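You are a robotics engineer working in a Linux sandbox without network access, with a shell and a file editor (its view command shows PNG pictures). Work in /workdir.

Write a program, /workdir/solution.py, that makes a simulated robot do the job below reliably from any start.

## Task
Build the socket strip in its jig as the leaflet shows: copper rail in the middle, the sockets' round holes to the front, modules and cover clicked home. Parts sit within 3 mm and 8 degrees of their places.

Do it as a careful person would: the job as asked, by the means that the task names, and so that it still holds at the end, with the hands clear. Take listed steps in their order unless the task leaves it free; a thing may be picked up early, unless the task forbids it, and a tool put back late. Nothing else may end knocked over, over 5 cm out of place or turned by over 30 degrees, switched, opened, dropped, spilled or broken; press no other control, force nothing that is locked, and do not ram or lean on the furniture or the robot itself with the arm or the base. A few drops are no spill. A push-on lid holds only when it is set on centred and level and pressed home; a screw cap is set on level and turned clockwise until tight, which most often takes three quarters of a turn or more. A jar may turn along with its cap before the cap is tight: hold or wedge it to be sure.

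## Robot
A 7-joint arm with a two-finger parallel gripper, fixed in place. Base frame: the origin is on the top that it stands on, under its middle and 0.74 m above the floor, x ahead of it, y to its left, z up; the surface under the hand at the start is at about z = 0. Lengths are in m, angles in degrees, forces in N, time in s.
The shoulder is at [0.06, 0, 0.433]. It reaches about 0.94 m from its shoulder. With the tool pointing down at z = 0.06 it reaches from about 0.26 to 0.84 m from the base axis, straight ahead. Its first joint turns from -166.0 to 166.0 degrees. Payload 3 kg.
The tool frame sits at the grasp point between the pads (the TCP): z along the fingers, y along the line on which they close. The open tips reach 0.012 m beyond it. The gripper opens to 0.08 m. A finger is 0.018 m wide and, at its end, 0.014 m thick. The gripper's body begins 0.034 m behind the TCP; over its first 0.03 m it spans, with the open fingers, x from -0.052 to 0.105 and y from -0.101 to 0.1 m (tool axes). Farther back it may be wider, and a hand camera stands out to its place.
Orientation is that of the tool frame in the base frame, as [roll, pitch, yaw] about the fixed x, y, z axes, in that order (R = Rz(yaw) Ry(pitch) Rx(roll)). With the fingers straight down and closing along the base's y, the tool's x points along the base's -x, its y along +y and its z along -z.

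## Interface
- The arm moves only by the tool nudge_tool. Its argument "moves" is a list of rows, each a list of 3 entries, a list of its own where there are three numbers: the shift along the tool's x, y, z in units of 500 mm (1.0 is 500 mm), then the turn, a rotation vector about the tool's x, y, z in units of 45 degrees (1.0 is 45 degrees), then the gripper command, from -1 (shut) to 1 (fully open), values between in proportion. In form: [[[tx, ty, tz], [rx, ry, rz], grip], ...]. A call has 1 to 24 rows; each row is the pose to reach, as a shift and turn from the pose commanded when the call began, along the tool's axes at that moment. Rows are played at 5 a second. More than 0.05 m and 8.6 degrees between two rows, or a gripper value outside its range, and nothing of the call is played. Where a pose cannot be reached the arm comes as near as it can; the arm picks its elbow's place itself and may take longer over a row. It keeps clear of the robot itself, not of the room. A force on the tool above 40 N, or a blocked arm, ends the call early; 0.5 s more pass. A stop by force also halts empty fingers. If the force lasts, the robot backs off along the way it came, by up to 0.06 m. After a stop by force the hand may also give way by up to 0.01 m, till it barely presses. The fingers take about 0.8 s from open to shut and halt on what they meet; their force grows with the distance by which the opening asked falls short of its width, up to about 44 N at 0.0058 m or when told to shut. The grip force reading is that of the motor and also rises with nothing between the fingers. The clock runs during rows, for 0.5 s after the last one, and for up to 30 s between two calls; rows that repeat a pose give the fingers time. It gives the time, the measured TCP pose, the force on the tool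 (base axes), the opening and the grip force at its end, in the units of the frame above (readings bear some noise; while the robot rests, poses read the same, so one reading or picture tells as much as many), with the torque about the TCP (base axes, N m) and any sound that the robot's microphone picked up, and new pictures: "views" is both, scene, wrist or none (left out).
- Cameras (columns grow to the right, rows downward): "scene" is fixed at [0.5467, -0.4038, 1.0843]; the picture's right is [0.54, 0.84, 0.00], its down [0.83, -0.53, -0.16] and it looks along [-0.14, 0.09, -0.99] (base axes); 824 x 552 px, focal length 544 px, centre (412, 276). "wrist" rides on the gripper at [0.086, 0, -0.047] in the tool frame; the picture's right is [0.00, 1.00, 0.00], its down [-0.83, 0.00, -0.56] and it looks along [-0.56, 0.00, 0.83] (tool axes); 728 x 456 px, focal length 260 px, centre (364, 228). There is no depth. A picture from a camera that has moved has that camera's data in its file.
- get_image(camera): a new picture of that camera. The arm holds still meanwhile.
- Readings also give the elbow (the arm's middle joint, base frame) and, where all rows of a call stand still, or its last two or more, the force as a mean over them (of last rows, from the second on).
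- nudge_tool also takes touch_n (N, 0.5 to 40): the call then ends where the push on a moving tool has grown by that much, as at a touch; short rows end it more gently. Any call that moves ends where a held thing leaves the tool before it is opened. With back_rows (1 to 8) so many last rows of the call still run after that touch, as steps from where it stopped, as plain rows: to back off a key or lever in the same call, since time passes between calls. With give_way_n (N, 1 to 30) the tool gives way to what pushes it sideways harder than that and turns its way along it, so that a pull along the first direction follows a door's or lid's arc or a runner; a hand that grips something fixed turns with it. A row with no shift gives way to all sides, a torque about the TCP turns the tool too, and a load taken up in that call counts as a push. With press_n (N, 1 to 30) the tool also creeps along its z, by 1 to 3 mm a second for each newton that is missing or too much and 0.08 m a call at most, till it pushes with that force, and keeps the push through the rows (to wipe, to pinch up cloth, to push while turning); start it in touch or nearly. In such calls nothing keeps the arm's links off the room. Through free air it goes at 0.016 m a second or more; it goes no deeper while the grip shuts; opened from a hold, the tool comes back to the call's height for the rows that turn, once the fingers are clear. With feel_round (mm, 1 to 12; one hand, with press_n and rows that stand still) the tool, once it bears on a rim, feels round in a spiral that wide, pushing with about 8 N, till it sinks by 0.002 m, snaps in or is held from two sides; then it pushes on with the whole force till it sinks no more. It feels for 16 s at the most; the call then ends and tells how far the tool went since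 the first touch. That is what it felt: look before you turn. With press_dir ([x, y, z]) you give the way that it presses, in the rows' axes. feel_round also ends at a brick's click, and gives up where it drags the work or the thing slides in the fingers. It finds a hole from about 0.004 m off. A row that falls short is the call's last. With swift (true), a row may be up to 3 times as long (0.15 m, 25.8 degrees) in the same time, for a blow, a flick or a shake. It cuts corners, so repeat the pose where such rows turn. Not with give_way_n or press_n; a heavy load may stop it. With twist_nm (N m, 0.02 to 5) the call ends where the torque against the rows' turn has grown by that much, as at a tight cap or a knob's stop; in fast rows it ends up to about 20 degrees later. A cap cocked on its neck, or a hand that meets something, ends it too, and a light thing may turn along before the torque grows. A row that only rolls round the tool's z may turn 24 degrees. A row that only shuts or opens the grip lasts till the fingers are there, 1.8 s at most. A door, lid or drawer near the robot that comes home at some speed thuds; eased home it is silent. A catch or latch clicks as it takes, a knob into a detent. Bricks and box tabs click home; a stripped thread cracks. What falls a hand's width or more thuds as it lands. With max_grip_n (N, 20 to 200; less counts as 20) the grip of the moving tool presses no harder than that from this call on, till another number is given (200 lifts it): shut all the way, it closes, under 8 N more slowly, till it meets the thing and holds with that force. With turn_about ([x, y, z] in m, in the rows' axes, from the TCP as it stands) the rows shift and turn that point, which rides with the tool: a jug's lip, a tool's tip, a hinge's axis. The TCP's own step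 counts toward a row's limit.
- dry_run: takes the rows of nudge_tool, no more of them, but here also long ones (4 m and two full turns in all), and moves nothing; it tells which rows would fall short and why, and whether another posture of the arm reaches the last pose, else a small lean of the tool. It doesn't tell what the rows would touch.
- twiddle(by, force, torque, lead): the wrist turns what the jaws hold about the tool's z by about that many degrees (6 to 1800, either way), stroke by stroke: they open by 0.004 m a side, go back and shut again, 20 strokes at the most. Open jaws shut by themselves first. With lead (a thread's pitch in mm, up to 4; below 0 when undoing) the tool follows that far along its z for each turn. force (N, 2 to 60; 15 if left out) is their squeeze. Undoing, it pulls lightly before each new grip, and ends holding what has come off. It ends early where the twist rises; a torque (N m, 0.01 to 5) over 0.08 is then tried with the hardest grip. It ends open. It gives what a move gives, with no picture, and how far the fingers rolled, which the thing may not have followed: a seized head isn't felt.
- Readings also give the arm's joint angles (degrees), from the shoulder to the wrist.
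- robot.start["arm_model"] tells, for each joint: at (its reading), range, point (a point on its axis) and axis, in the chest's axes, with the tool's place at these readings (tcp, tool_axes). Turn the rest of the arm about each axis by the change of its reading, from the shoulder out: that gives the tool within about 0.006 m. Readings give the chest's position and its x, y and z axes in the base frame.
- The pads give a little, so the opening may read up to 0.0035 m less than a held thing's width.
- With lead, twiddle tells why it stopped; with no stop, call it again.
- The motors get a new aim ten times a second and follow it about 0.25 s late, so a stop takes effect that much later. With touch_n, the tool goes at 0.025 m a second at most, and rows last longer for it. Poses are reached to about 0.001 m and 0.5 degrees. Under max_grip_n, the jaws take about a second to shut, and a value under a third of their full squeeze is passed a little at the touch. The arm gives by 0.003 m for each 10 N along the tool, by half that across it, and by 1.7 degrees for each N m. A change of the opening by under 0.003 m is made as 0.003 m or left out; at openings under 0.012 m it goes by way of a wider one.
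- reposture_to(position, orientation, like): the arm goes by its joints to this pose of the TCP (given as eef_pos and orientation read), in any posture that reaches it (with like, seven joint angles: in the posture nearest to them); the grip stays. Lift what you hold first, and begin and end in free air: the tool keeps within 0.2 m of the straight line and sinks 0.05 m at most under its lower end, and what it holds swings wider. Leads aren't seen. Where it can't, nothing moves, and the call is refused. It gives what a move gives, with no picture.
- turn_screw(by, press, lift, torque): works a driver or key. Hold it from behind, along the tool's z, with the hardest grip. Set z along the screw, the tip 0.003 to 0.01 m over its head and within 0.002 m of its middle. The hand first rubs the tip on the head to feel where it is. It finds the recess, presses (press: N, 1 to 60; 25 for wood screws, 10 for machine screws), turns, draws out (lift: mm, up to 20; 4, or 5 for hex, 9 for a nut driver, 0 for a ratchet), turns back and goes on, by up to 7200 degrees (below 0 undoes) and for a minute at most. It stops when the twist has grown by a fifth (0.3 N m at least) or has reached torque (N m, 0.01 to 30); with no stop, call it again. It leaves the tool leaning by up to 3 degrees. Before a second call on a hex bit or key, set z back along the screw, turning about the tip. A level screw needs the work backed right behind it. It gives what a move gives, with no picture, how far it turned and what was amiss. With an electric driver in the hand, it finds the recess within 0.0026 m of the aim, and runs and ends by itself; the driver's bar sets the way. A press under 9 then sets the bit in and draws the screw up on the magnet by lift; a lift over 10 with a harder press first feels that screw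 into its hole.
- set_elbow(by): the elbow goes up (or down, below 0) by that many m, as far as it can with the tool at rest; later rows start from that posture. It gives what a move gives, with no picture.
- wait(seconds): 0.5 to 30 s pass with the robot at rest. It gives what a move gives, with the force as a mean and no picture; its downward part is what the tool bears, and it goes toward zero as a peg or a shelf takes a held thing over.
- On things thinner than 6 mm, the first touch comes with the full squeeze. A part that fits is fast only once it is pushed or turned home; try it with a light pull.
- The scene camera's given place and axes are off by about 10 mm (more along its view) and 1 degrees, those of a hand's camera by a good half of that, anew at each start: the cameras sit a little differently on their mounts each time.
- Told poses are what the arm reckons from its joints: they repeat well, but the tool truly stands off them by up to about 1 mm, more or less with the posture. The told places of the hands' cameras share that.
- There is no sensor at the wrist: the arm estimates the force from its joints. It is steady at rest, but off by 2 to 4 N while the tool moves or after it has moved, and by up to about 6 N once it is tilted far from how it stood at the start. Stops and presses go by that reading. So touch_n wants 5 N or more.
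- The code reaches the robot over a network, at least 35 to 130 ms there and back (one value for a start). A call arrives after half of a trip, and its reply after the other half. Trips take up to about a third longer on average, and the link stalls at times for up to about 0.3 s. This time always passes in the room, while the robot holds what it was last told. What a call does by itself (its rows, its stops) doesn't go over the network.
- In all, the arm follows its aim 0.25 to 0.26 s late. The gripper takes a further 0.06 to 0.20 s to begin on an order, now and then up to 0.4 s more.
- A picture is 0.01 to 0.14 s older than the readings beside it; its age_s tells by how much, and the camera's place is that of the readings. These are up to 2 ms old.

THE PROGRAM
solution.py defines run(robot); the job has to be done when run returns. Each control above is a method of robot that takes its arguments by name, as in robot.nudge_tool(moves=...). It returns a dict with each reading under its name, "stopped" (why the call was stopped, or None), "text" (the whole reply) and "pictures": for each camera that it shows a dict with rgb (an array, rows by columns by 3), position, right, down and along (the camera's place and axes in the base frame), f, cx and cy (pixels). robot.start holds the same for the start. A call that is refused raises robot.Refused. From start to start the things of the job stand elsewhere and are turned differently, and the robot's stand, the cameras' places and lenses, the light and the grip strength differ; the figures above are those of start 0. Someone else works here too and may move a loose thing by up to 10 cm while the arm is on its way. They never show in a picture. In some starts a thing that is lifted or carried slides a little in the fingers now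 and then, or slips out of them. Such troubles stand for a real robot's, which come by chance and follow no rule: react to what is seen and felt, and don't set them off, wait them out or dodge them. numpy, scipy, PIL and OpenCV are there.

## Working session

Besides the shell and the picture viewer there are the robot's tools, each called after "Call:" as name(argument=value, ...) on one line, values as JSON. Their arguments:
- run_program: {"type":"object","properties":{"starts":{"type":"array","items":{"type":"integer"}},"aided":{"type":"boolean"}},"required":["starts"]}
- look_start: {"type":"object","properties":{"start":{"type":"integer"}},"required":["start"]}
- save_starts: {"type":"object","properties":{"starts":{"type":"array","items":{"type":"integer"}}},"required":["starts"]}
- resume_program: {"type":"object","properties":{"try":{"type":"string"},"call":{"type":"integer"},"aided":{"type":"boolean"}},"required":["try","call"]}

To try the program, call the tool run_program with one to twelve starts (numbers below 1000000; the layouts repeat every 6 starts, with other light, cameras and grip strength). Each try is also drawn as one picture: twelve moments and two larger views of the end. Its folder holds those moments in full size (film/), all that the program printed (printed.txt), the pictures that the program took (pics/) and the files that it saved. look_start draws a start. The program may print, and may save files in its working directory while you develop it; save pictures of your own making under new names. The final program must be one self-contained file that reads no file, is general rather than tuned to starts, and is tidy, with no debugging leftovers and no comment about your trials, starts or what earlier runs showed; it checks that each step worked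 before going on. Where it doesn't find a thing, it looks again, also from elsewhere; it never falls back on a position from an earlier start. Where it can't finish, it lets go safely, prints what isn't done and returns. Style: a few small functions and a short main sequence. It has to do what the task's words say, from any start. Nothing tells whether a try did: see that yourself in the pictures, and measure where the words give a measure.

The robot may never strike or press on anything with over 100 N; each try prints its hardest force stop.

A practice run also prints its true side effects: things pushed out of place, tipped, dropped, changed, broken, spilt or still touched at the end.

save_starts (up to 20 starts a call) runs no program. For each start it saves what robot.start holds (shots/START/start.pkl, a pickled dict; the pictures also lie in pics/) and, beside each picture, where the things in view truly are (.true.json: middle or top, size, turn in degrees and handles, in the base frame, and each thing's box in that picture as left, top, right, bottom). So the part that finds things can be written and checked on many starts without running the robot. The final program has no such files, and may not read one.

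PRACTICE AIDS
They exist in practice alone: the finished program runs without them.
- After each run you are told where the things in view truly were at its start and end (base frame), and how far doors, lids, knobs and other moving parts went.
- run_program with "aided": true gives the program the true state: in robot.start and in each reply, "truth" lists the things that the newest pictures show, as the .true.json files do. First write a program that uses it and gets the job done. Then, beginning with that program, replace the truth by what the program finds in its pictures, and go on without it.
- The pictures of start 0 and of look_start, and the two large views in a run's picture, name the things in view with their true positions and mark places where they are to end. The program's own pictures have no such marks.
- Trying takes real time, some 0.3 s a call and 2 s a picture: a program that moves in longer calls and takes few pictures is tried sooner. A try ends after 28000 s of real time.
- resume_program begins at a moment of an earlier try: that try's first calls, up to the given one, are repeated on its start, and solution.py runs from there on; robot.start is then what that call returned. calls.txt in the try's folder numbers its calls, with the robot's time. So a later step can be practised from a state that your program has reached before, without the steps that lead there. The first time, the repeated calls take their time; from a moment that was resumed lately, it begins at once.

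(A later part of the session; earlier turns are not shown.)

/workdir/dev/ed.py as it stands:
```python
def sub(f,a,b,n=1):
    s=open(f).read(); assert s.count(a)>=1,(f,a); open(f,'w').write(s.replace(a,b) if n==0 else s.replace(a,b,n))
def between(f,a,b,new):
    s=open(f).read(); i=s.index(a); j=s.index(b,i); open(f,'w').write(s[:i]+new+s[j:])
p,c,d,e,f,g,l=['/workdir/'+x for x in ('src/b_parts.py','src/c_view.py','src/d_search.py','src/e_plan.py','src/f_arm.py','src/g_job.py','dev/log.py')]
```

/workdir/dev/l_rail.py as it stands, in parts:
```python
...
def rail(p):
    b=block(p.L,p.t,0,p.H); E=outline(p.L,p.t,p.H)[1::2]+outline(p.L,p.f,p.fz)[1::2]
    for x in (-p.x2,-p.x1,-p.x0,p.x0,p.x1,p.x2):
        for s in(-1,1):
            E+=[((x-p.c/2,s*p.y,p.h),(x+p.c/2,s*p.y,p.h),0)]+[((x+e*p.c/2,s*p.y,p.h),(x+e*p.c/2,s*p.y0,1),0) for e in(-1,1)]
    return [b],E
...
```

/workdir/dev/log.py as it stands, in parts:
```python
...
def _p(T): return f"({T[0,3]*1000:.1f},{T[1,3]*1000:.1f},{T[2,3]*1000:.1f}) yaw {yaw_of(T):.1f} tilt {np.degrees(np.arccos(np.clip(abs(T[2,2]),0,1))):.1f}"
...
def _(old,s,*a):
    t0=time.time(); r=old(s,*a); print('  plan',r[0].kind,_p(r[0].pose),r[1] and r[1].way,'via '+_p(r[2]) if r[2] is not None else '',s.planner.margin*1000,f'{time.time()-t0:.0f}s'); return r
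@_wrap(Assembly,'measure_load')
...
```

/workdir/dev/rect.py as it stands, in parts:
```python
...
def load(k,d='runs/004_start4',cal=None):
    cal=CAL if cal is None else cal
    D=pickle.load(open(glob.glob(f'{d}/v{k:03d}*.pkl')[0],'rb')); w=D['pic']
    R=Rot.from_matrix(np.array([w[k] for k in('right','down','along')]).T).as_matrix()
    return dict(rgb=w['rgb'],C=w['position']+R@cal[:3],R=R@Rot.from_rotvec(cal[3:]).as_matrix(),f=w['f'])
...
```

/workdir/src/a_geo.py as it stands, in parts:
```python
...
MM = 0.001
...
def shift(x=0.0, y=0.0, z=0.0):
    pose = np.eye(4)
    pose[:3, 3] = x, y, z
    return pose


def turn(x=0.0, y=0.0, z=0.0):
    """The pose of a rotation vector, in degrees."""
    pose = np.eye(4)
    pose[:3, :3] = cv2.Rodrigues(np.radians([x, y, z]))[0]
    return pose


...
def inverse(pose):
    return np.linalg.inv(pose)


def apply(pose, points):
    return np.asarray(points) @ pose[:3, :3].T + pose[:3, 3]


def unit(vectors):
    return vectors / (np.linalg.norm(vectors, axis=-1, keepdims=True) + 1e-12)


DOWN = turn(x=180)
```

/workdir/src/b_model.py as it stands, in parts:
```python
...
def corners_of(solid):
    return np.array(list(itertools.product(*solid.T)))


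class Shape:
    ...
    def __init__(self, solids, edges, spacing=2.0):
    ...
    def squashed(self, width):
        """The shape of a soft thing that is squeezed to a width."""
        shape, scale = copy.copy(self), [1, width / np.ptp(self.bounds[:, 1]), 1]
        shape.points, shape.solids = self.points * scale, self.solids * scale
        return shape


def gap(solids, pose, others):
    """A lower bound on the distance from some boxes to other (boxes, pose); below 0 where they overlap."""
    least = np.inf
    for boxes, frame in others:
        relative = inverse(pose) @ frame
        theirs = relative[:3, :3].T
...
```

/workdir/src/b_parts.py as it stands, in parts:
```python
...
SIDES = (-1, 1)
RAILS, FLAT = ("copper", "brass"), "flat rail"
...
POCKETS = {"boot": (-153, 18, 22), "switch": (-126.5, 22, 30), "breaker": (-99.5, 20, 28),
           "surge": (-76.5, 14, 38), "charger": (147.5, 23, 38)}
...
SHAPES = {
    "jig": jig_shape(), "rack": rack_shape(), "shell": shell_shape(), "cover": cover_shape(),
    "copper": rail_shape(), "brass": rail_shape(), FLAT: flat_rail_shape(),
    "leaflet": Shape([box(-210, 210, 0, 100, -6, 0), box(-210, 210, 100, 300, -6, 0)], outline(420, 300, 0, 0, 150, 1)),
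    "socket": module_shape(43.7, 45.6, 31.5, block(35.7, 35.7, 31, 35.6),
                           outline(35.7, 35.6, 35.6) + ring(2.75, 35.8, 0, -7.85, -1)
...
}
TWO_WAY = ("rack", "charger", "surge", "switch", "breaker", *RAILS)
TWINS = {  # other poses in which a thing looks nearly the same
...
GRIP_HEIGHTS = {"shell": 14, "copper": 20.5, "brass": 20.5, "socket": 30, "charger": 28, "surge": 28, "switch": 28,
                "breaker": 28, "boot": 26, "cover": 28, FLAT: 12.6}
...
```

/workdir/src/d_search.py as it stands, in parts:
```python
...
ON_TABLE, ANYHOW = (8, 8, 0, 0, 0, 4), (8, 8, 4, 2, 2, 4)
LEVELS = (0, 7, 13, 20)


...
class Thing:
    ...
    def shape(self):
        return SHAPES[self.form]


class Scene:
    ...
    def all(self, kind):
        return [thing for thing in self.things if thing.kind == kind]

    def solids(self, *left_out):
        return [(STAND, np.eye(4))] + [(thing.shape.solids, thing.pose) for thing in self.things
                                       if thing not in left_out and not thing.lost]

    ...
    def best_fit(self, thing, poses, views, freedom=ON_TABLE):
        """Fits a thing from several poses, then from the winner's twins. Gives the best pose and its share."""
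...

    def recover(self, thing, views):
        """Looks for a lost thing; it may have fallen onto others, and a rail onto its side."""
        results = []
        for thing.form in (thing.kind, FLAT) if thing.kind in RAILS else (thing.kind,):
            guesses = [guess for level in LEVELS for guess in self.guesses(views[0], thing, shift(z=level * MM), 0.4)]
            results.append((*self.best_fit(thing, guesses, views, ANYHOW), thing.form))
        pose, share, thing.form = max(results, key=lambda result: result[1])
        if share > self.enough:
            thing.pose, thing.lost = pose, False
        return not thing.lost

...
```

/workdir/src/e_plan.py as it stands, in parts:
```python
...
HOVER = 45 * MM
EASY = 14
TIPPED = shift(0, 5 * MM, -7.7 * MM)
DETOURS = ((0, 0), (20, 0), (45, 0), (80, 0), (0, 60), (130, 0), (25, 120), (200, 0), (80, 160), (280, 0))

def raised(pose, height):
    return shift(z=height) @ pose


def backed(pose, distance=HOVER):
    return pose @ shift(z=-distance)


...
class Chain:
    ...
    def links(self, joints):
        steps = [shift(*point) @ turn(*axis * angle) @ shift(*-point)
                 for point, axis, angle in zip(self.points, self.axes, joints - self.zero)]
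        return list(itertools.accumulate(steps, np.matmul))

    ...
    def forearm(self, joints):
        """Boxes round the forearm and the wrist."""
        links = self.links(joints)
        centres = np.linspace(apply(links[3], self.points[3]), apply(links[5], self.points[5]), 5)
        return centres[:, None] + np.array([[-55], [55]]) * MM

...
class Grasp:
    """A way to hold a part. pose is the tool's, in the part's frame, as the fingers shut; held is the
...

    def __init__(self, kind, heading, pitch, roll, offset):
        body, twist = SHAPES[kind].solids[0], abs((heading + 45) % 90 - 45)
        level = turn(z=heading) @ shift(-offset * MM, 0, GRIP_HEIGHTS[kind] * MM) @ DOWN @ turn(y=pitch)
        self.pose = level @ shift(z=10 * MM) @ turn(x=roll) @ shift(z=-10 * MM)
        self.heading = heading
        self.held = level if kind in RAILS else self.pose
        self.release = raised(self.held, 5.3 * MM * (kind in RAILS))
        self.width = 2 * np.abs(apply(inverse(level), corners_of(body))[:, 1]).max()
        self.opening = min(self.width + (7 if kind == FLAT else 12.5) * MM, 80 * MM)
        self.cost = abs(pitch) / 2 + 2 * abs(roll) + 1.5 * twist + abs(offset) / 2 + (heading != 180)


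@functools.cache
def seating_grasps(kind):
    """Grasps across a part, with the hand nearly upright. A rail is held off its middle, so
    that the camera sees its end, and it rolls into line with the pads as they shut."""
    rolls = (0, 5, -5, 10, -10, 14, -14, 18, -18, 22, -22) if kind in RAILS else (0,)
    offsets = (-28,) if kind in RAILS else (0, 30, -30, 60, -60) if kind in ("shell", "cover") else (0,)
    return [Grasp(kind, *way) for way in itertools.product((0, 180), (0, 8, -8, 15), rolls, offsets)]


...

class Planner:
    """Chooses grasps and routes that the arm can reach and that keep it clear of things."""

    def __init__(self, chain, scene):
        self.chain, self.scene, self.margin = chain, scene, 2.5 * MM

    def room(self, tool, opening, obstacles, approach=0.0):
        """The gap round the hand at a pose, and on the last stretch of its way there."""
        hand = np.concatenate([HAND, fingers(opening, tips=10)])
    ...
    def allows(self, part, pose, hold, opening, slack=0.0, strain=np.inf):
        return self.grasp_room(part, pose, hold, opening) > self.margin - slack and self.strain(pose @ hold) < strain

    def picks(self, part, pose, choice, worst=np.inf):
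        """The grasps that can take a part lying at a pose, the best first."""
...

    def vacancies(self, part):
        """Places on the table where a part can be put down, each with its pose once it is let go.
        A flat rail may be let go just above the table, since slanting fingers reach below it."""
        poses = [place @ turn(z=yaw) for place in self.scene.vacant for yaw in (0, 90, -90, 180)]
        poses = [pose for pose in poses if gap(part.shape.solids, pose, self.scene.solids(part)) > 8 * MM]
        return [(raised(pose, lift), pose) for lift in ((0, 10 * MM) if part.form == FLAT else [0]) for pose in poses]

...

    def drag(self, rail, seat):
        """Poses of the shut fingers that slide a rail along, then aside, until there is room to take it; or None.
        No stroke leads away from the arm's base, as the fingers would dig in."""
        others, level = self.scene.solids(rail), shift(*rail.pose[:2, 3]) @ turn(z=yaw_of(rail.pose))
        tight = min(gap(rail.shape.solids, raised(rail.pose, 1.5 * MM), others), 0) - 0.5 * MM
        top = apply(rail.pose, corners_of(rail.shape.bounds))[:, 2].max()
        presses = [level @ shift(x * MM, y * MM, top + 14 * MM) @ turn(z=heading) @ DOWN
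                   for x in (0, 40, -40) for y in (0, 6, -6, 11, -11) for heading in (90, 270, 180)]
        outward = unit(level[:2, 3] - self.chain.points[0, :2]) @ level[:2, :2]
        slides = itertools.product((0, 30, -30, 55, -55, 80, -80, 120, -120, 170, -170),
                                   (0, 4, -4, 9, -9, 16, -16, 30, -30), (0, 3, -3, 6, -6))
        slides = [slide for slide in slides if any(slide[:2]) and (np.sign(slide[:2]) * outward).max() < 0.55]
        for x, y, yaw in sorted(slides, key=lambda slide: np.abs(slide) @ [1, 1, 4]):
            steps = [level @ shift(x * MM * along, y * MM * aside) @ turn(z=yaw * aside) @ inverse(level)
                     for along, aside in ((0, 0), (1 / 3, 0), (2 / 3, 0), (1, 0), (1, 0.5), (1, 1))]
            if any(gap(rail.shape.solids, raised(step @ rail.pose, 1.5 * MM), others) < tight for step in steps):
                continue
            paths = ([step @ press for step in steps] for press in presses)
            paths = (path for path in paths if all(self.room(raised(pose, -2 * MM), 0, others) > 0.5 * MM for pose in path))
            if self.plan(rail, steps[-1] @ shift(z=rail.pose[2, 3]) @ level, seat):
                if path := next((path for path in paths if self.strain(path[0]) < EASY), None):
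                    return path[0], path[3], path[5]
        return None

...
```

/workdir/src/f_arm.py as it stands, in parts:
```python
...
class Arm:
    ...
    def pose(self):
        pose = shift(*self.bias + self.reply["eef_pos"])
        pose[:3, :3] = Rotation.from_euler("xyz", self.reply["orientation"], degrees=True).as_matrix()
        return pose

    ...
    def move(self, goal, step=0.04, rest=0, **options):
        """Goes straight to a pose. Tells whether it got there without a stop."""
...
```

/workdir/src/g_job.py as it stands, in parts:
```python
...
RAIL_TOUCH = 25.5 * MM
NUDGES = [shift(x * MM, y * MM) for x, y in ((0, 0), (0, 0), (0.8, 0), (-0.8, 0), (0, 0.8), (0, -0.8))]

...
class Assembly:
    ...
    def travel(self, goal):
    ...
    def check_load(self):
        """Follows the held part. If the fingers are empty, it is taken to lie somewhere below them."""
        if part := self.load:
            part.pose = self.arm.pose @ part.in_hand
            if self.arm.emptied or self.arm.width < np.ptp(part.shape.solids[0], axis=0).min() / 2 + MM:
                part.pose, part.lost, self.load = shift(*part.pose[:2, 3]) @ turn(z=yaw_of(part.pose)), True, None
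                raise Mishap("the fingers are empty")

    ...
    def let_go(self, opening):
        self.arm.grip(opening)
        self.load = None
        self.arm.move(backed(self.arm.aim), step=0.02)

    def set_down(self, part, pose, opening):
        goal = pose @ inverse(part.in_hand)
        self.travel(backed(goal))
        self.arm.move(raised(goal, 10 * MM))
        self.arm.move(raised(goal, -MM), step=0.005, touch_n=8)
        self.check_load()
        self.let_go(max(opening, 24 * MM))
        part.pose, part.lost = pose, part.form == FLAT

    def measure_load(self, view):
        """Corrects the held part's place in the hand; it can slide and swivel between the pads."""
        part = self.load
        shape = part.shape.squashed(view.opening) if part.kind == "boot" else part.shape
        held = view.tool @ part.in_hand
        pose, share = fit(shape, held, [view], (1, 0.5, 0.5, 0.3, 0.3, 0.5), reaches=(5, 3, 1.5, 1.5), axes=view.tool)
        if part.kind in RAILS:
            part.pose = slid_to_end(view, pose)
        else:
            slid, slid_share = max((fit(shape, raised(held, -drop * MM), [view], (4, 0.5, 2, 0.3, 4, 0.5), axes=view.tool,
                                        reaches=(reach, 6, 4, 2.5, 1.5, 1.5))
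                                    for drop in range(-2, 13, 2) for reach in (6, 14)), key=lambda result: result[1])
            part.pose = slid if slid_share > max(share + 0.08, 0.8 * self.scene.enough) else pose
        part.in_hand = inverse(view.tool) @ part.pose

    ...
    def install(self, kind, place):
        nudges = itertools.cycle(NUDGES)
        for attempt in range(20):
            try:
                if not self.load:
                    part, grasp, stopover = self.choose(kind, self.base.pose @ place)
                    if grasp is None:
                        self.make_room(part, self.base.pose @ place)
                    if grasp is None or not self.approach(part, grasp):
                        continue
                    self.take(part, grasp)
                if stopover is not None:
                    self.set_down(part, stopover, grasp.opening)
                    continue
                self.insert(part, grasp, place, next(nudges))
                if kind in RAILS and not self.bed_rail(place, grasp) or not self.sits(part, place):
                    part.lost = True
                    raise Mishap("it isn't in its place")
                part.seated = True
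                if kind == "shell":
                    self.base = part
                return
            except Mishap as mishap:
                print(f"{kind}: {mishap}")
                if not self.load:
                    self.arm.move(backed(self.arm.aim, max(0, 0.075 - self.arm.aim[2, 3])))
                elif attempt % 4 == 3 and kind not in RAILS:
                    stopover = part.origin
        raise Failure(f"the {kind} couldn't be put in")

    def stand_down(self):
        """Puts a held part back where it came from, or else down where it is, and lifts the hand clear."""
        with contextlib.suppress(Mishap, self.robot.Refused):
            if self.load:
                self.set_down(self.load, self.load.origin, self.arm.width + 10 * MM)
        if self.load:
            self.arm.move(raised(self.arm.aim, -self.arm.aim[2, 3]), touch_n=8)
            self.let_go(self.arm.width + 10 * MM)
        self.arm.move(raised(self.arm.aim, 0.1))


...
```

View /tmp/a.png

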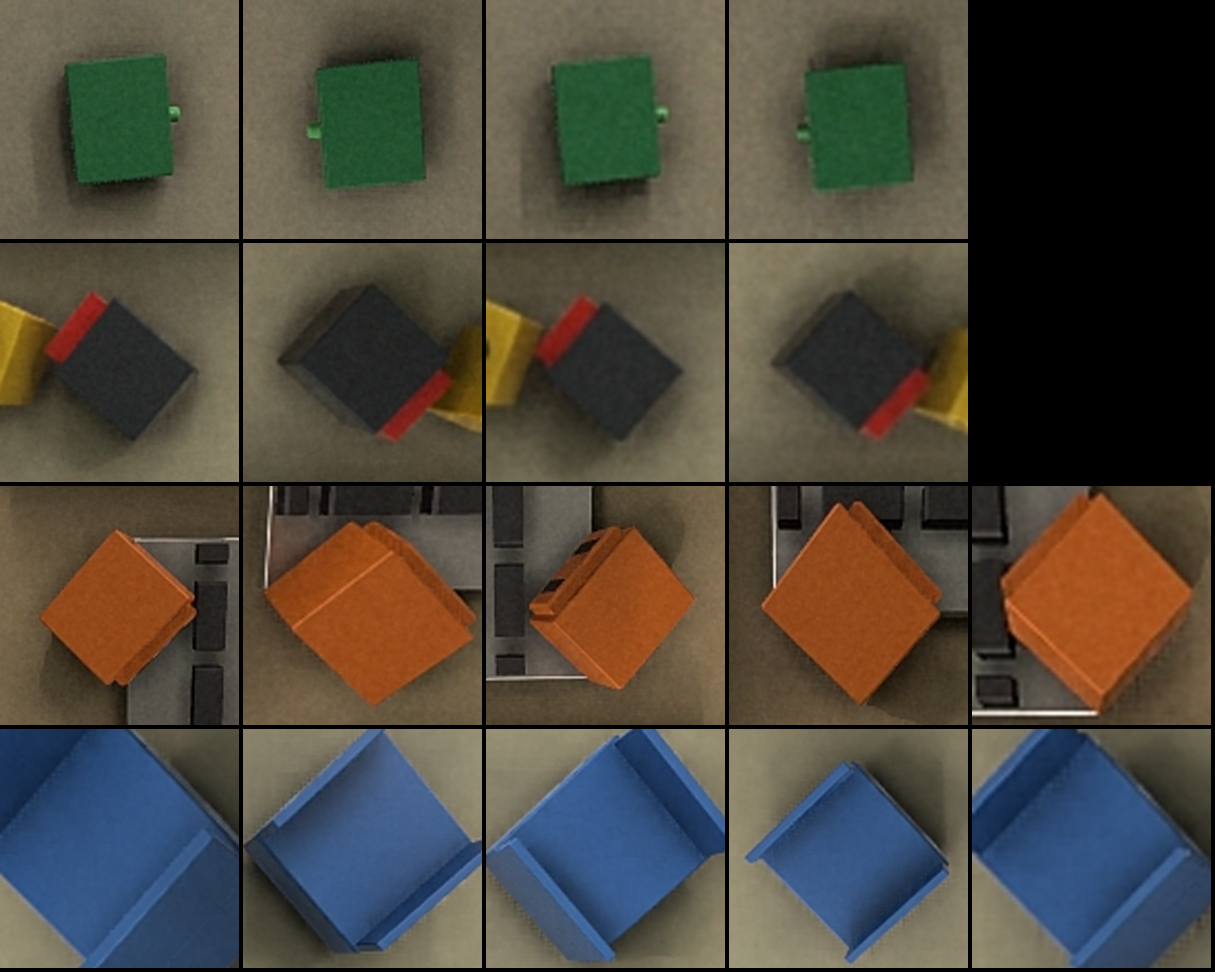

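```bash
cd /workdir; cp -r src /tmp/src_036; cat > /tmp/e.py <<'EOF'
exec(open('/workdir/dev/ed.py').read())
b='/workdir/src/b_model.py'
sub(b,'''        return shape


def gap(''','''        return shape

    def resting(self, pose):
        """A pose, raised or lowered until the shape's lowest corner is on the table."""
        return shift(z=-min(apply(pose, corners_of(solid))[:, 2].min() for solid in self.solids)) @ pose


def gap(''')
sub(p,'TWO_WAY = (','''MODULES = ("socket", *POCKETS)
ON_SIDE = [turn(y=90), turn(x=90), turn(x=-90)]
TUMBLES = [np.eye(4), *ON_SIDE, turn(x=180), turn(y=-27)]
TWO_WAY = (''')
sub(d,'''LEVELS = (0, 7, 13, 20)
''','')
between(d,'    def recover(','        pose, share, thing.form = max(','''    def recover(self, thing, views):
        """Looks for a lost thing; it may have fallen onto others, and onto its side."""
        tumbles, levels = (TUMBLES, (0, 11)) if thing.kind in MODULES else (TUMBLES[:1], (0, 7, 13, 20))
        results = []
        for thing.form in (thing.kind, FLAT) if thing.kind in RAILS else (thing.kind,):
            rests = [shift(z=level * MM) @ thing.shape.resting(tumble) for tumble in tumbles for level in levels]
            guesses = [guess for rest in rests for guess in self.guesses(views[0], thing, rest, 0.4)]
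            results.append((*self.best_fit(thing, guesses, views, ANYHOW), thing.form))
''')
sub(e,'''        centres = np.linspace(apply(links[3], self.points[3]), apply(links[5], self.points[5]), 5)
''','''        elbow, wrist, motor = apply(links[3], self.points[3]), *apply(links[5], self.points[5] + np.outer([0, 0.08], self.axes[5]))
        centres = np.linspace([elbow, elbow], [wrist, motor], 5).reshape(-1, 3)
''')
sub(e,'def __init__(self, kind, heading, pitch, roll, offset):','def __init__(self, kind, heading, pitch, roll, offset, height=None):')
sub(e,'GRIP_HEIGHTS[kind] * MM) @ DOWN','(height or GRIP_HEIGHTS[kind]) * MM) @ DOWN')
between(e,'@functools.cache\ndef fetching_grasps','class Planner','''def righting_grasp(kind, heading, pitch, depth):
    """A grasp from any slant that has the fingertips some depth inside the module's nearest edge."""
    half = np.ptp(SHAPES[kind].solids[0], axis=0)[[heading // 90 % 2, 2]] / 2 / MM
    back, core = turn(y=-pitch)[::2, 2], np.maximum(half - depth, 0)
    x, z = np.clip(40 * back, -core, core) + 12 * back
    grasp = Grasp(kind, heading, pitch, 0, -x, half[1] + z)
    grasp.cost = 140 - 5 * depth
    return grasp


@functools.cache
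def fetching_grasps(form, upright):
    """Grasps that are good enough to bring a part out of a tight place, or to turn one that has fallen over."""
    if form == FLAT:
        ways = itertools.product((0, 180), [0], (0, 12, -12, 22, -22), (35, -35, 50, -50, 65, -65, 80, -80, 95, -95))
    elif form not in MODULES:
        ways = []
    elif upright:
        offsets = (0, np.ptp(SHAPES[form].solids[0], axis=0).min() / MM / 3)
        ways = itertools.product(range(0, 360, 15), (0, -10, 15, 25, 35, 45, 55), (0, 10, -10, 20, -20), offsets)
    else:
        return [righting_grasp(form, *way) for way in itertools.product(range(0, 360, 90), range(-175, 180, 10), (6, 10, 15))]
    return [Grasp(form, *way) for way in ways]


def eased(shape, pose, grasp, tilt, lift):
    """Where a part can be let go to end at a pose on the table: tilted so that the hand stands more upright, and lifted."""
    axis = unit(np.cross((pose @ grasp.held)[:3, 2], [0, 0, -1])) @ pose[:3, :3]
    return raised(shape.resting(pose @ turn(*axis * tilt)), lift * MM)


''')
between(e,'    def vacancies(','    def drag(','''    def vacancies(self, part, tumbles):
        """Free places on the table for a part that lies in one of these ways."""
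        poses = [part.shape.resting(place @ turn(z=yaw) @ tumble)
                 for place in self.scene.vacant for yaw in (0, 90, -90, 180) for tumble in tumbles]
        return [pose for pose in poses if gap(part.shape.solids, pose, self.scene.solids(part)) > 8 * MM]

    def ledges(self, rail):
        """Places on the edge of the jig's plate, over which a flat rail tips upright."""
        spots = [(x, 48.5) for x in range(175, 100, -15)], [(0, 201.2), (15, 201.2), (30, 201.2)]
        poses = [self.scene.all("jig")[0].pose @ turn(z=yaw) @ shift(x * side * MM, y * MM)
                 for yaw in (0, 180, 90, 270) for x, y in spots[yaw % 180 > 0] for side in SIDES]
        return [pose for pose in poses if gap(rail.shape.solids, pose @ TIPPED @ shift(y=4 * MM), self.scene.solids(rail)) > 3 * MM]

    def mover(self, part, targets, onward, eases=EASES):
        """Gives a function that plans to put a part down at one of the targets from which it can be taken onward."""
        useful = functools.cache(lambda i: onward(targets[i]))

        def plan(origin):
            for grasp in self.picks(part, origin, fetching_grasps(part.form, origin[2, 2] > 0.95)):
                for ease, (i, target) in itertools.product(eases, enumerate(targets)):
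                    release = eased(part.shape, target, grasp, *ease) if ease else target
                    if self.allows(part, release, grasp.held, grasp.opening, strain=EASY) and useful(i):
                        return grasp, (release, target)
            return None
        return plan

    def plan(self, part, origin, seat):
        """A grasp for a part lying at origin. If that grasp can't seat it, also a stopover: the poses in
        which the part is let go and comes to rest, to be taken anew. None where it can't be taken."""
        seats = functools.cache(lambda grasp: self.allows(part, seat, grasp.release, grasp.opening, strain=EASY))

        def direct(pose):
            return next(((grasp, None) for grasp in self.picks(part, pose, seating_grasps(part.kind), EASY) if seats(grasp)), None)

        clear = self.mover(part, self.vacancies(part, TUMBLES[:1]), direct)
        if part.form == FLAT:
            return self.mover(part, self.ledges(part), lambda pose: direct(pose @ TIPPED), [None])(origin) or clear(origin)
        plan = direct(origin) or clear(origin)
        return plan if plan or origin[2, 2] > 0.95 else self.mover(part, self.vacancies(part, ON_SIDE), clear)(origin)

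''')
sub(e,'EASY = 14\n','EASY = 14\nEASES = (None, (12, 0), (12, 5))\n')
between(g,'    def set_down(','    def measure_load(','''    def set_down(self, part, release, rest, opening):
        goal = release @ inverse(part.in_hand)
        self.travel(backed(goal))
        self.arm.move(raised(goal, 10 * MM))
        self.arm.move(raised(goal, -MM), step=0.005, touch_n=8)
        self.check_load()
        self.let_go(max(opening, 24 * MM))
        part.pose, part.lost = rest, part.form == FLAT

''')
sub(g,'self.set_down(part, stopover, grasp.opening)','self.set_down(part, *stopover, grasp.opening)')
sub(g,'stopover = part.origin','stopover = part.origin, part.origin')
sub(g,'self.set_down(self.load, self.load.origin, self.arm.width','self.set_down(self.load, self.load.origin, self.load.origin, self.arm.width')
sub(g,'((0, 0), (0, 0), (0.8, 0), (-0.8, 0), (0, 0.8), (0, -0.8))','((0, 0), (-0.7, 0), (0.7, 0), (0, 0), (0, 0.7), (0, -0.7), (-1.4, 0), (1.4, 0))')
sub(l,"'via '+_p(r[2]) if","'via '+_p(r[2][0]) if")
EOF
python /tmp/e.py; sed -n 20,60p dev/t_plan.py
```

```text
  for L in map(int,sys.argv[1:]):
    sc,J=scene_of(L); st=pickle.load(open(f'/workdir/shots/{L}/start.pkl','rb')); ch=Chain(st); pl=Planner(ch,sc); done=[]; q=np.array(st['joint angles'])
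    def go(goal,op,load):
        global q
        r=pl.route(q,goal,op,load); q=ch.solve(goal)
        return 'NOROUTE' if r is None else f'^{len(r)}/{max(ch.tool(j)[2,3] for j in r)*100:.0f}'
    print('L',L)
    for kind,*xyz in STEPS:
        seat=J@shift(*np.array(xyz)*MM); t=time.time()
        for part in sorted([p for p in sc.all(kind) if p not in done],key=lambda p:-np.linalg.norm(p.pose[:3,3]-[.06,0,0])):
            plan=pl.plan(part,seat)
            if plan: break
        if not plan: print('  ',kind,'NO PLAN',part.pose[:2,3].round(3)); part.pose=seat; done.append(part); continue
        out=''
        while True:
            g,stop=plan; room=pl.grasp_room(part,part.pose,g.pose,g.opening)
            out+=f' {desc(g)} gap{room*1000:.1f} '+go(backed(part.pose@g.pose),g.opening,None)
            if stop is not None: out+=str(q.round().astype(int))
            if kind=='shell': sc.vacant+=[part.pose@shift(x) for x in (0,.06,-.06,.12,-.12)]
            part.in_hand=inverse(g.held); dest=seat if stop is None else stop
            out+=go(backed(dest@g.held),g.width,part); part.pose=dest
            if stop is None: break
            out+=f' via yaw {yaw_of(stop):.0f}'; plan=pl.plan(part,seat)
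        done.append(part); print('  ',kind,out,f'{time.time()-t:.0f}s')
```

```bash
cd /workdir; wc -l src/*.py; cat dev/mk.sh; cat src/a_geo.py src/b_model.py src/b_parts.py
```

```text
   50 src/a_geo.py
   72 src/b_model.py
  125 src/b_parts.py
  123 src/c_view.py
  183 src/d_search.py
  264 src/e_plan.py
   78 src/f_arm.py
  379 src/g_job.py
 1274 total
#!/bin/bash
cd /workdir; cat src/[a-g]_*.py "$@" > solution.py; python -m py_compile solution.py
import contextlib
import copy
import functools
import heapq
import itertools

import cv2
import numpy as np
from scipy.optimize import least_squares
from scipy.spatial.transform import Rotation

MM = 0.001


# ---------------------------------------------------------------- poses

def shift(x=0.0, y=0.0, z=0.0):
    pose = np.eye(4)
    pose[:3, 3] = x, y, z
    return pose


def turn(x=0.0, y=0.0, z=0.0):
    """The pose of a rotation vector, in degrees."""
    pose = np.eye(4)
    pose[:3, :3] = cv2.Rodrigues(np.radians([x, y, z]))[0]
    return pose


def turn_of(pose):
    return Rotation.from_matrix(pose[:3, :3]).as_rotvec(degrees=True)


def yaw_of(pose):
    return np.degrees(np.arctan2(pose[1, 0], pose[0, 0]))


def inverse(pose):
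    return np.linalg.inv(pose)


def apply(pose, points):
    return np.asarray(points) @ pose[:3, :3].T + pose[:3, 3]


def unit(vectors):
    return vectors / (np.linalg.norm(vectors, axis=-1, keepdims=True) + 1e-12)


DOWN = turn(x=180)


# ---------------------------------------------------------------- shapes, in mm

def box(x0, x1, y0, y1, z0, z1):
    return np.sort([[x0, y0, z0], [x1, y1, z1]], axis=0).astype(float)


def block(length, width, z0, z1, x=0.0, y=0.0):
    return box(x - length / 2, x + length / 2, y - width / 2, y + width / 2, z0, z1)


def outline(length, width, z, x=0.0, y=0.0, bright=0):
    """The four edges of a level rectangle. bright: 1 if it is lighter than its
    surroundings, -1 if darker, 0 if that depends on the light."""
    corners = [(x + a * length / 2, y + b * width / 2, z) for a, b in ((-1, -1), (1, -1), (1, 1), (-1, 1))]
    return [(corners[i - 1], corners[i], bright) for i in range(4)]


def ring(radius, z, x=0.0, y=0.0, bright=0):
    angles = np.linspace(0, 2 * np.pi, 13)
    corners = np.c_[x + radius * np.cos(angles), y + radius * np.sin(angles), np.full(13, z)]
    return [(a, b, bright) for a, b in zip(corners, corners[1:])]


def wires(solid, floor=True):
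    """The edges of a box; those of its floor can be left out."""
    (x, y, _), (length, width, _) = solid.mean(axis=0), solid[1] - solid[0]
    top, bottom = (outline(length, width, z, x, y) for z in solid[::-1, 2])
    return top + [(a[0], b[0], 0) for a, b in zip(top, bottom)] + (bottom if floor else [])


def corners_of(solid):
    return np.array(list(itertools.product(*solid.T)))


class Shape:
    """Boxes that fill space and hide things, and points along the edges that a camera sees."""

    def __init__(self, solids, edges, spacing=2.0):
        self.solids = np.array(solids) * MM
        self.bounds = np.array([self.solids[:, 0].min(axis=0), self.solids[:, 1].max(axis=0)])
        rows = []
        for start, end, bright in edges:
            run = np.subtract(end, start)
            count = int(np.clip(np.linalg.norm(run) / spacing, 1, 40))
            rows += [np.r_[(start + run * (i + 0.5) / count) * MM, unit(run), bright] for i in range(count)]
        self.points, self.tangents, bright = np.split(np.array(rows), [3, 6], axis=1)
        self.bright = bright[:, 0]

    def squashed(self, width):
        """The shape of a soft thing that is squeezed to a width."""
        shape, scale = copy.copy(self), [1, width / np.ptp(self.bounds[:, 1]), 1]
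        shape.points, shape.solids = self.points * scale, self.solids * scale
        return shape

    def resting(self, pose):
        """A pose, raised or lowered until the shape's lowest corner is on the table."""
        return shift(z=-min(apply(pose, corners_of(solid))[:, 2].min() for solid in self.solids)) @ pose


def gap(solids, pose, others):
    """A lower bound on the distance from some boxes to other (boxes, pose); below 0 where they overlap."""
    least = np.inf
    for boxes, frame in others:
        relative = inverse(pose) @ frame
        theirs = relative[:3, :3].T
        axes = unit(np.vstack([np.eye(3), theirs, np.cross(np.eye(3)[:, None], theirs).reshape(9, 3) + 1e-6])).T
        apart = np.abs((apply(relative, boxes.mean(axis=1)) - solids.mean(axis=1)[:, None]) @ axes)
        extents = (np.ptp(solids, axis=1) @ np.abs(axes))[:, None] + np.ptp(boxes, axis=1) @ np.abs(theirs @ axes)
        least = min(least, (apart - extents / 2).max(axis=2).min())
    return least


# ---------------------------------------------------------------- the kit, in mm; each origin is under the middle

SIDES = (-1, 1)
RAILS, FLAT = ("copper", "brass"), "flat rail"
BAYS = (-35.5, 10.5, 56.5, 102.5)
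CLIPS = (-93.4, -69, -23, 23, 69, 93.4)
POCKETS = {"boot": (-153, 18, 22), "switch": (-126.5, 22, 30), "breaker": (-99.5, 20, 28),
           "surge": (-76.5, 14, 38), "charger": (147.5, 23, 38)}


def jig_shape():
    """The origin is on top of the plate. Each guide is chamfered towards the shell."""
    guides = [(block(40, 10.2, 0, 4, 135 * a, 34.8 * b), block(40, 8.4, 4, 7, 135 * a, 35.7 * b))
              for a in SIDES for b in SIDES]
    guides += [(block(10.2, 14.2, 0, 4, 173.8, 19.8 * b), block(8.4, 14.2, 4, 7, 174.7, 19.8 * b)) for b in SIDES]
    stop = block(10.2, 54, 0, 4, -173.8), block(8.4, 54, 4, 7, -174.7)
    edges = outline(398.5, 93, 0)
    for foot, top in guides + [stop]:
        edges += wires(foot)[8:] + wires(top)[:4]
    bolts = [block(8, 8, 0, 3, 189.5 * a, 38 * b) for a in SIDES for b in SIDES]
    return Shape([*stop, block(398.5, 93, -8, 0), *itertools.chain(*guides), *bolts], edges)


def shell_shape():
    solids = [block(336, 58, 0, 3), block(17, 22, 0, 4, 176.5)]
    edges = outline(335.7, 58, 7.8) + outline(17, 22.2, 4, 176.5)[1:] + outline(328, 46.5, 12.3, bright=-1)[1::2]
    edges += outline(328, 44, 7.8, bright=-1)[::2]
    for side in SIDES:
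        solids += [box(-168, 168, 23.3 * side, 29 * side, 0, 8), box(-165, 165, 23.3 * side, 26 * side, 0, 13),
                   block(4, 58, 0, 8, 166 * side)]
        for x in (-62, 129):
            solids += [block(5.2, 7.2, 0, 11, x, 7.5 * side)]
            edges += outline(5.2, 7.2, 11, x, 7.5 * side, 1)[::2] + outline(5.2, 9.9, 9.5, x, 7.5 * side, 1)[1::2]
        for x in np.arange(-58.5, 126, 46):
            edges += outline(3.3, 4, 11.9, x, 21.5 * side, 1)[::2]
    for x, length, width in POCKETS.values():
        edges += outline(length + 4.75, width + 4.75, 10, x, 0, 1) + outline(length + 0.55, width + 0.55, 9, x, 0, -1)
        solids += [wall for side in SIDES for wall in (block(length + 4, 2, 0, 9, x, side * (width / 2 + 1.3)),
                                                       block(2, width + 4, 0, 9, x + side * (length / 2 + 1.3)))]
    return Shape(solids, edges)


def cover_shape():
    body = block(335, 57.4, 0, 30)
    windows = [(-126.5, 15, 23.8), (-99.5, 11, 11), (-76.5, 6.3, 6.3), (147.5, 19.4, 32.4)]
    windows += [(x, 38.4, 38.2) for x in BAYS]
    return Shape([body], wires(body) + [e for x, *size in windows for e in outline(*size, 31, x, 0, -1)])


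def rail_shape():
    edges = outline(195, 1.2, 13)[1::2] + outline(195, 4.4, 0.6)[1::2]
    for x, side in itertools.product(CLIPS, SIDES):
        corners = [(x + dx, 2.2 * side, z) for dx, z in ((-4, 1), (-4, 12.6), (4, 12.6), (4, 1))]
        edges += [(a, b, 0) for a, b in zip(corners, corners[1:])]
    return Shape([block(195, 1.2, 0, 13)], edges)


def flat_rail_shape():
    """A rail on its side, its foot towards +y."""
    edges = [((-97.5, 6.5, z), (97.5, 6.5, z), 0) for z in (0, 4.4)]
    edges += [((a + 4, y, z), (b - 4, y, z), 0) for a, b in zip(CLIPS, CLIPS[1:]) for y, z in ((-6.15, 2.8), (5.3, 4.4))]
    for x in CLIPS:
        corners = [(x + dx, y, 4.4) for dx, y in ((-4, 5.3), (-4, -6.65), (4, -6.65), (4, 5.3))]
        edges += [(a, b, 0) for a, b in zip(corners, corners[1:])]
    return Shape([block(195, 12.4, 0, 2.8)], edges)


def rack_shape():
    bars = [box(57 * a, 67 * a, y0, y1, 6, 12) for a in SIDES for y0, y1 in ((-27, -3), (3, 27), (-39, -33), (33, 39))]
    return Shape([*bars, block(180, 84, 0, 6)], outline(179.7, 83.7, 5.8) + [e for bar in bars for e in wires(bar)])


def module_shape(length, width, height, cap, marks):
    body = block(length, width, 0, height)
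    return Shape([body, cap], wires(body) + marks)


def boot_shape():
    mouth = [(-35, 4.6 * np.cos(a), 16.5 + 4.6 * np.sin(a)) for a in np.linspace(0, 2 * np.pi, 9)]
    tail = [((-9, 7.3 * side, 16.5), (-35, 4.6 * side, 16.5), 0) for side in SIDES]
    return module_shape(17.5, 21.3, 27.6, box(-34, -9, -3.5, 3.5, 13, 20), tail + [(*pair, 0) for pair in zip(mouth, mouth[1:])])


SHAPES = {
    "jig": jig_shape(), "rack": rack_shape(), "shell": shell_shape(), "cover": cover_shape(),
    "copper": rail_shape(), "brass": rail_shape(), FLAT: flat_rail_shape(),
    "leaflet": Shape([box(-210, 210, 0, 100, -6, 0), box(-210, 210, 100, 300, -6, 0)], outline(420, 300, 0, 0, 150, 1)),
    "socket": module_shape(43.7, 45.6, 31.5, block(35.7, 35.7, 31, 35.6),
                           outline(35.7, 35.6, 35.6) + ring(2.75, 35.8, 0, -7.85, -1)
                           + outline(2.1, 7.9, 35.8, -6.3, 4.5, -1) + outline(2.1, 7.9, 35.8, 6.3, 4.5, -1)),
    "charger": module_shape(22.6, 37.3, 31.7, block(17.7, 30, 31, 35.5),
                            outline(17.7, 30, 35.6) + outline(12.3, 5, 35.7, 0, -8, -1) + outline(12.3, 5, 35.7, 0, 8, -1)),
    "surge": module_shape(13.7, 37.5, 30.7, block(4, 4, 30, 35), ring(2.55, 34.8, bright=1)),
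    "switch": module_shape(21.4, 29.3, 31.5, block(14.5, 23.3, 31, 38.2), outline(14.5, 23.3, 38.2) + outline(14.5, 23.3, 31.7)),
    "breaker": module_shape(19.8, 27.7, 30.8, block(8.5, 8.5, 30, 38.5),
                            ring(5, 38.3, bright=-1) + ring(5, 30.8, bright=-1)),
    "boot": boot_shape(),
}
RESTS = {"jig": shift(z=8 * MM), "copper": shift(z=6 * MM), "brass": shift(z=6 * MM),
         "leaflet": shift(z=5.3 * MM) @ turn(x=60)}
GREY, BLACK, RED = (0, 180, 0, 0.25, 0.6, 9), (0, 180, 0, 0.5, 0, 0.65), (0, 13, 0.5, 1, 0.3, 9)
PAINTS = {  # hue and its tolerance, least and most saturation, least and most brightness against the picture's median
    "rack": BLACK, "shell": GREY, "cover": GREY, "leaflet": GREY, "boot": BLACK,
    "socket": (216, 22, 0.35, 1, 0.2, 9), "charger": (23, 10, 0.55, 1, 0.3, 9), "breaker": (46, 12, 0.58, 1, 0.3, 9),
    "surge": (125, 22, 0.38, 1, 0.2, 9), "switch": RED, "jig": RED,
    "copper": (15, 15, 0.45, 1, 0.3, 9), "brass": (46, 12, 0.5, 1, 0.3, 9),
}
MODULES = ("socket", *POCKETS)
ON_SIDE = [turn(y=90), turn(x=90), turn(x=-90)]
TUMBLES = [np.eye(4), *ON_SIDE, turn(x=180), turn(y=-27)]
TWO_WAY = ("rack", "charger", "surge", "switch", "breaker", *RAILS)
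TWINS = {  # other poses in which a thing looks nearly the same
    "socket": [turn(z=yaw) for yaw in (90, 180, 270)], **dict.fromkeys(("shell", "cover", "boot", FLAT), [turn(z=180)]),
}
STAND = np.array([box(-198, 148, -132, 216, 67, 103), block(230, 160, 0, 67), block(160, 230, 0, 67),
                  box(-55, 102, -112, 0, 103, 150), box(-45, 102, -95, 0, 150, 215), box(-15, 132, -72, 72, 103, 520)]) * MM
GRIP_HEIGHTS = {"shell": 14, "copper": 20.5, "brass": 20.5, "socket": 30, "charger": 28, "surge": 28, "switch": 28,
                "breaker": 28, "boot": 26, "cover": 28, FLAT: 12.6}
STEPS = [  # the leaflet's order, with each part's place in the shell (the shell's own is in the jig)
    ("shell", 0, 0, 0), ("copper", 33.5, 0, 4), ("brass", 33.5, 15, 4), ("brass", 33.5, -15, 4),
    *[("socket", x, 0, 4) for x in BAYS],
    *[(kind, POCKETS[kind][0], 0, 4) for kind in ("charger", "surge", "switch", "breaker", "boot")], ("cover", 0, 0, 8),
]
```

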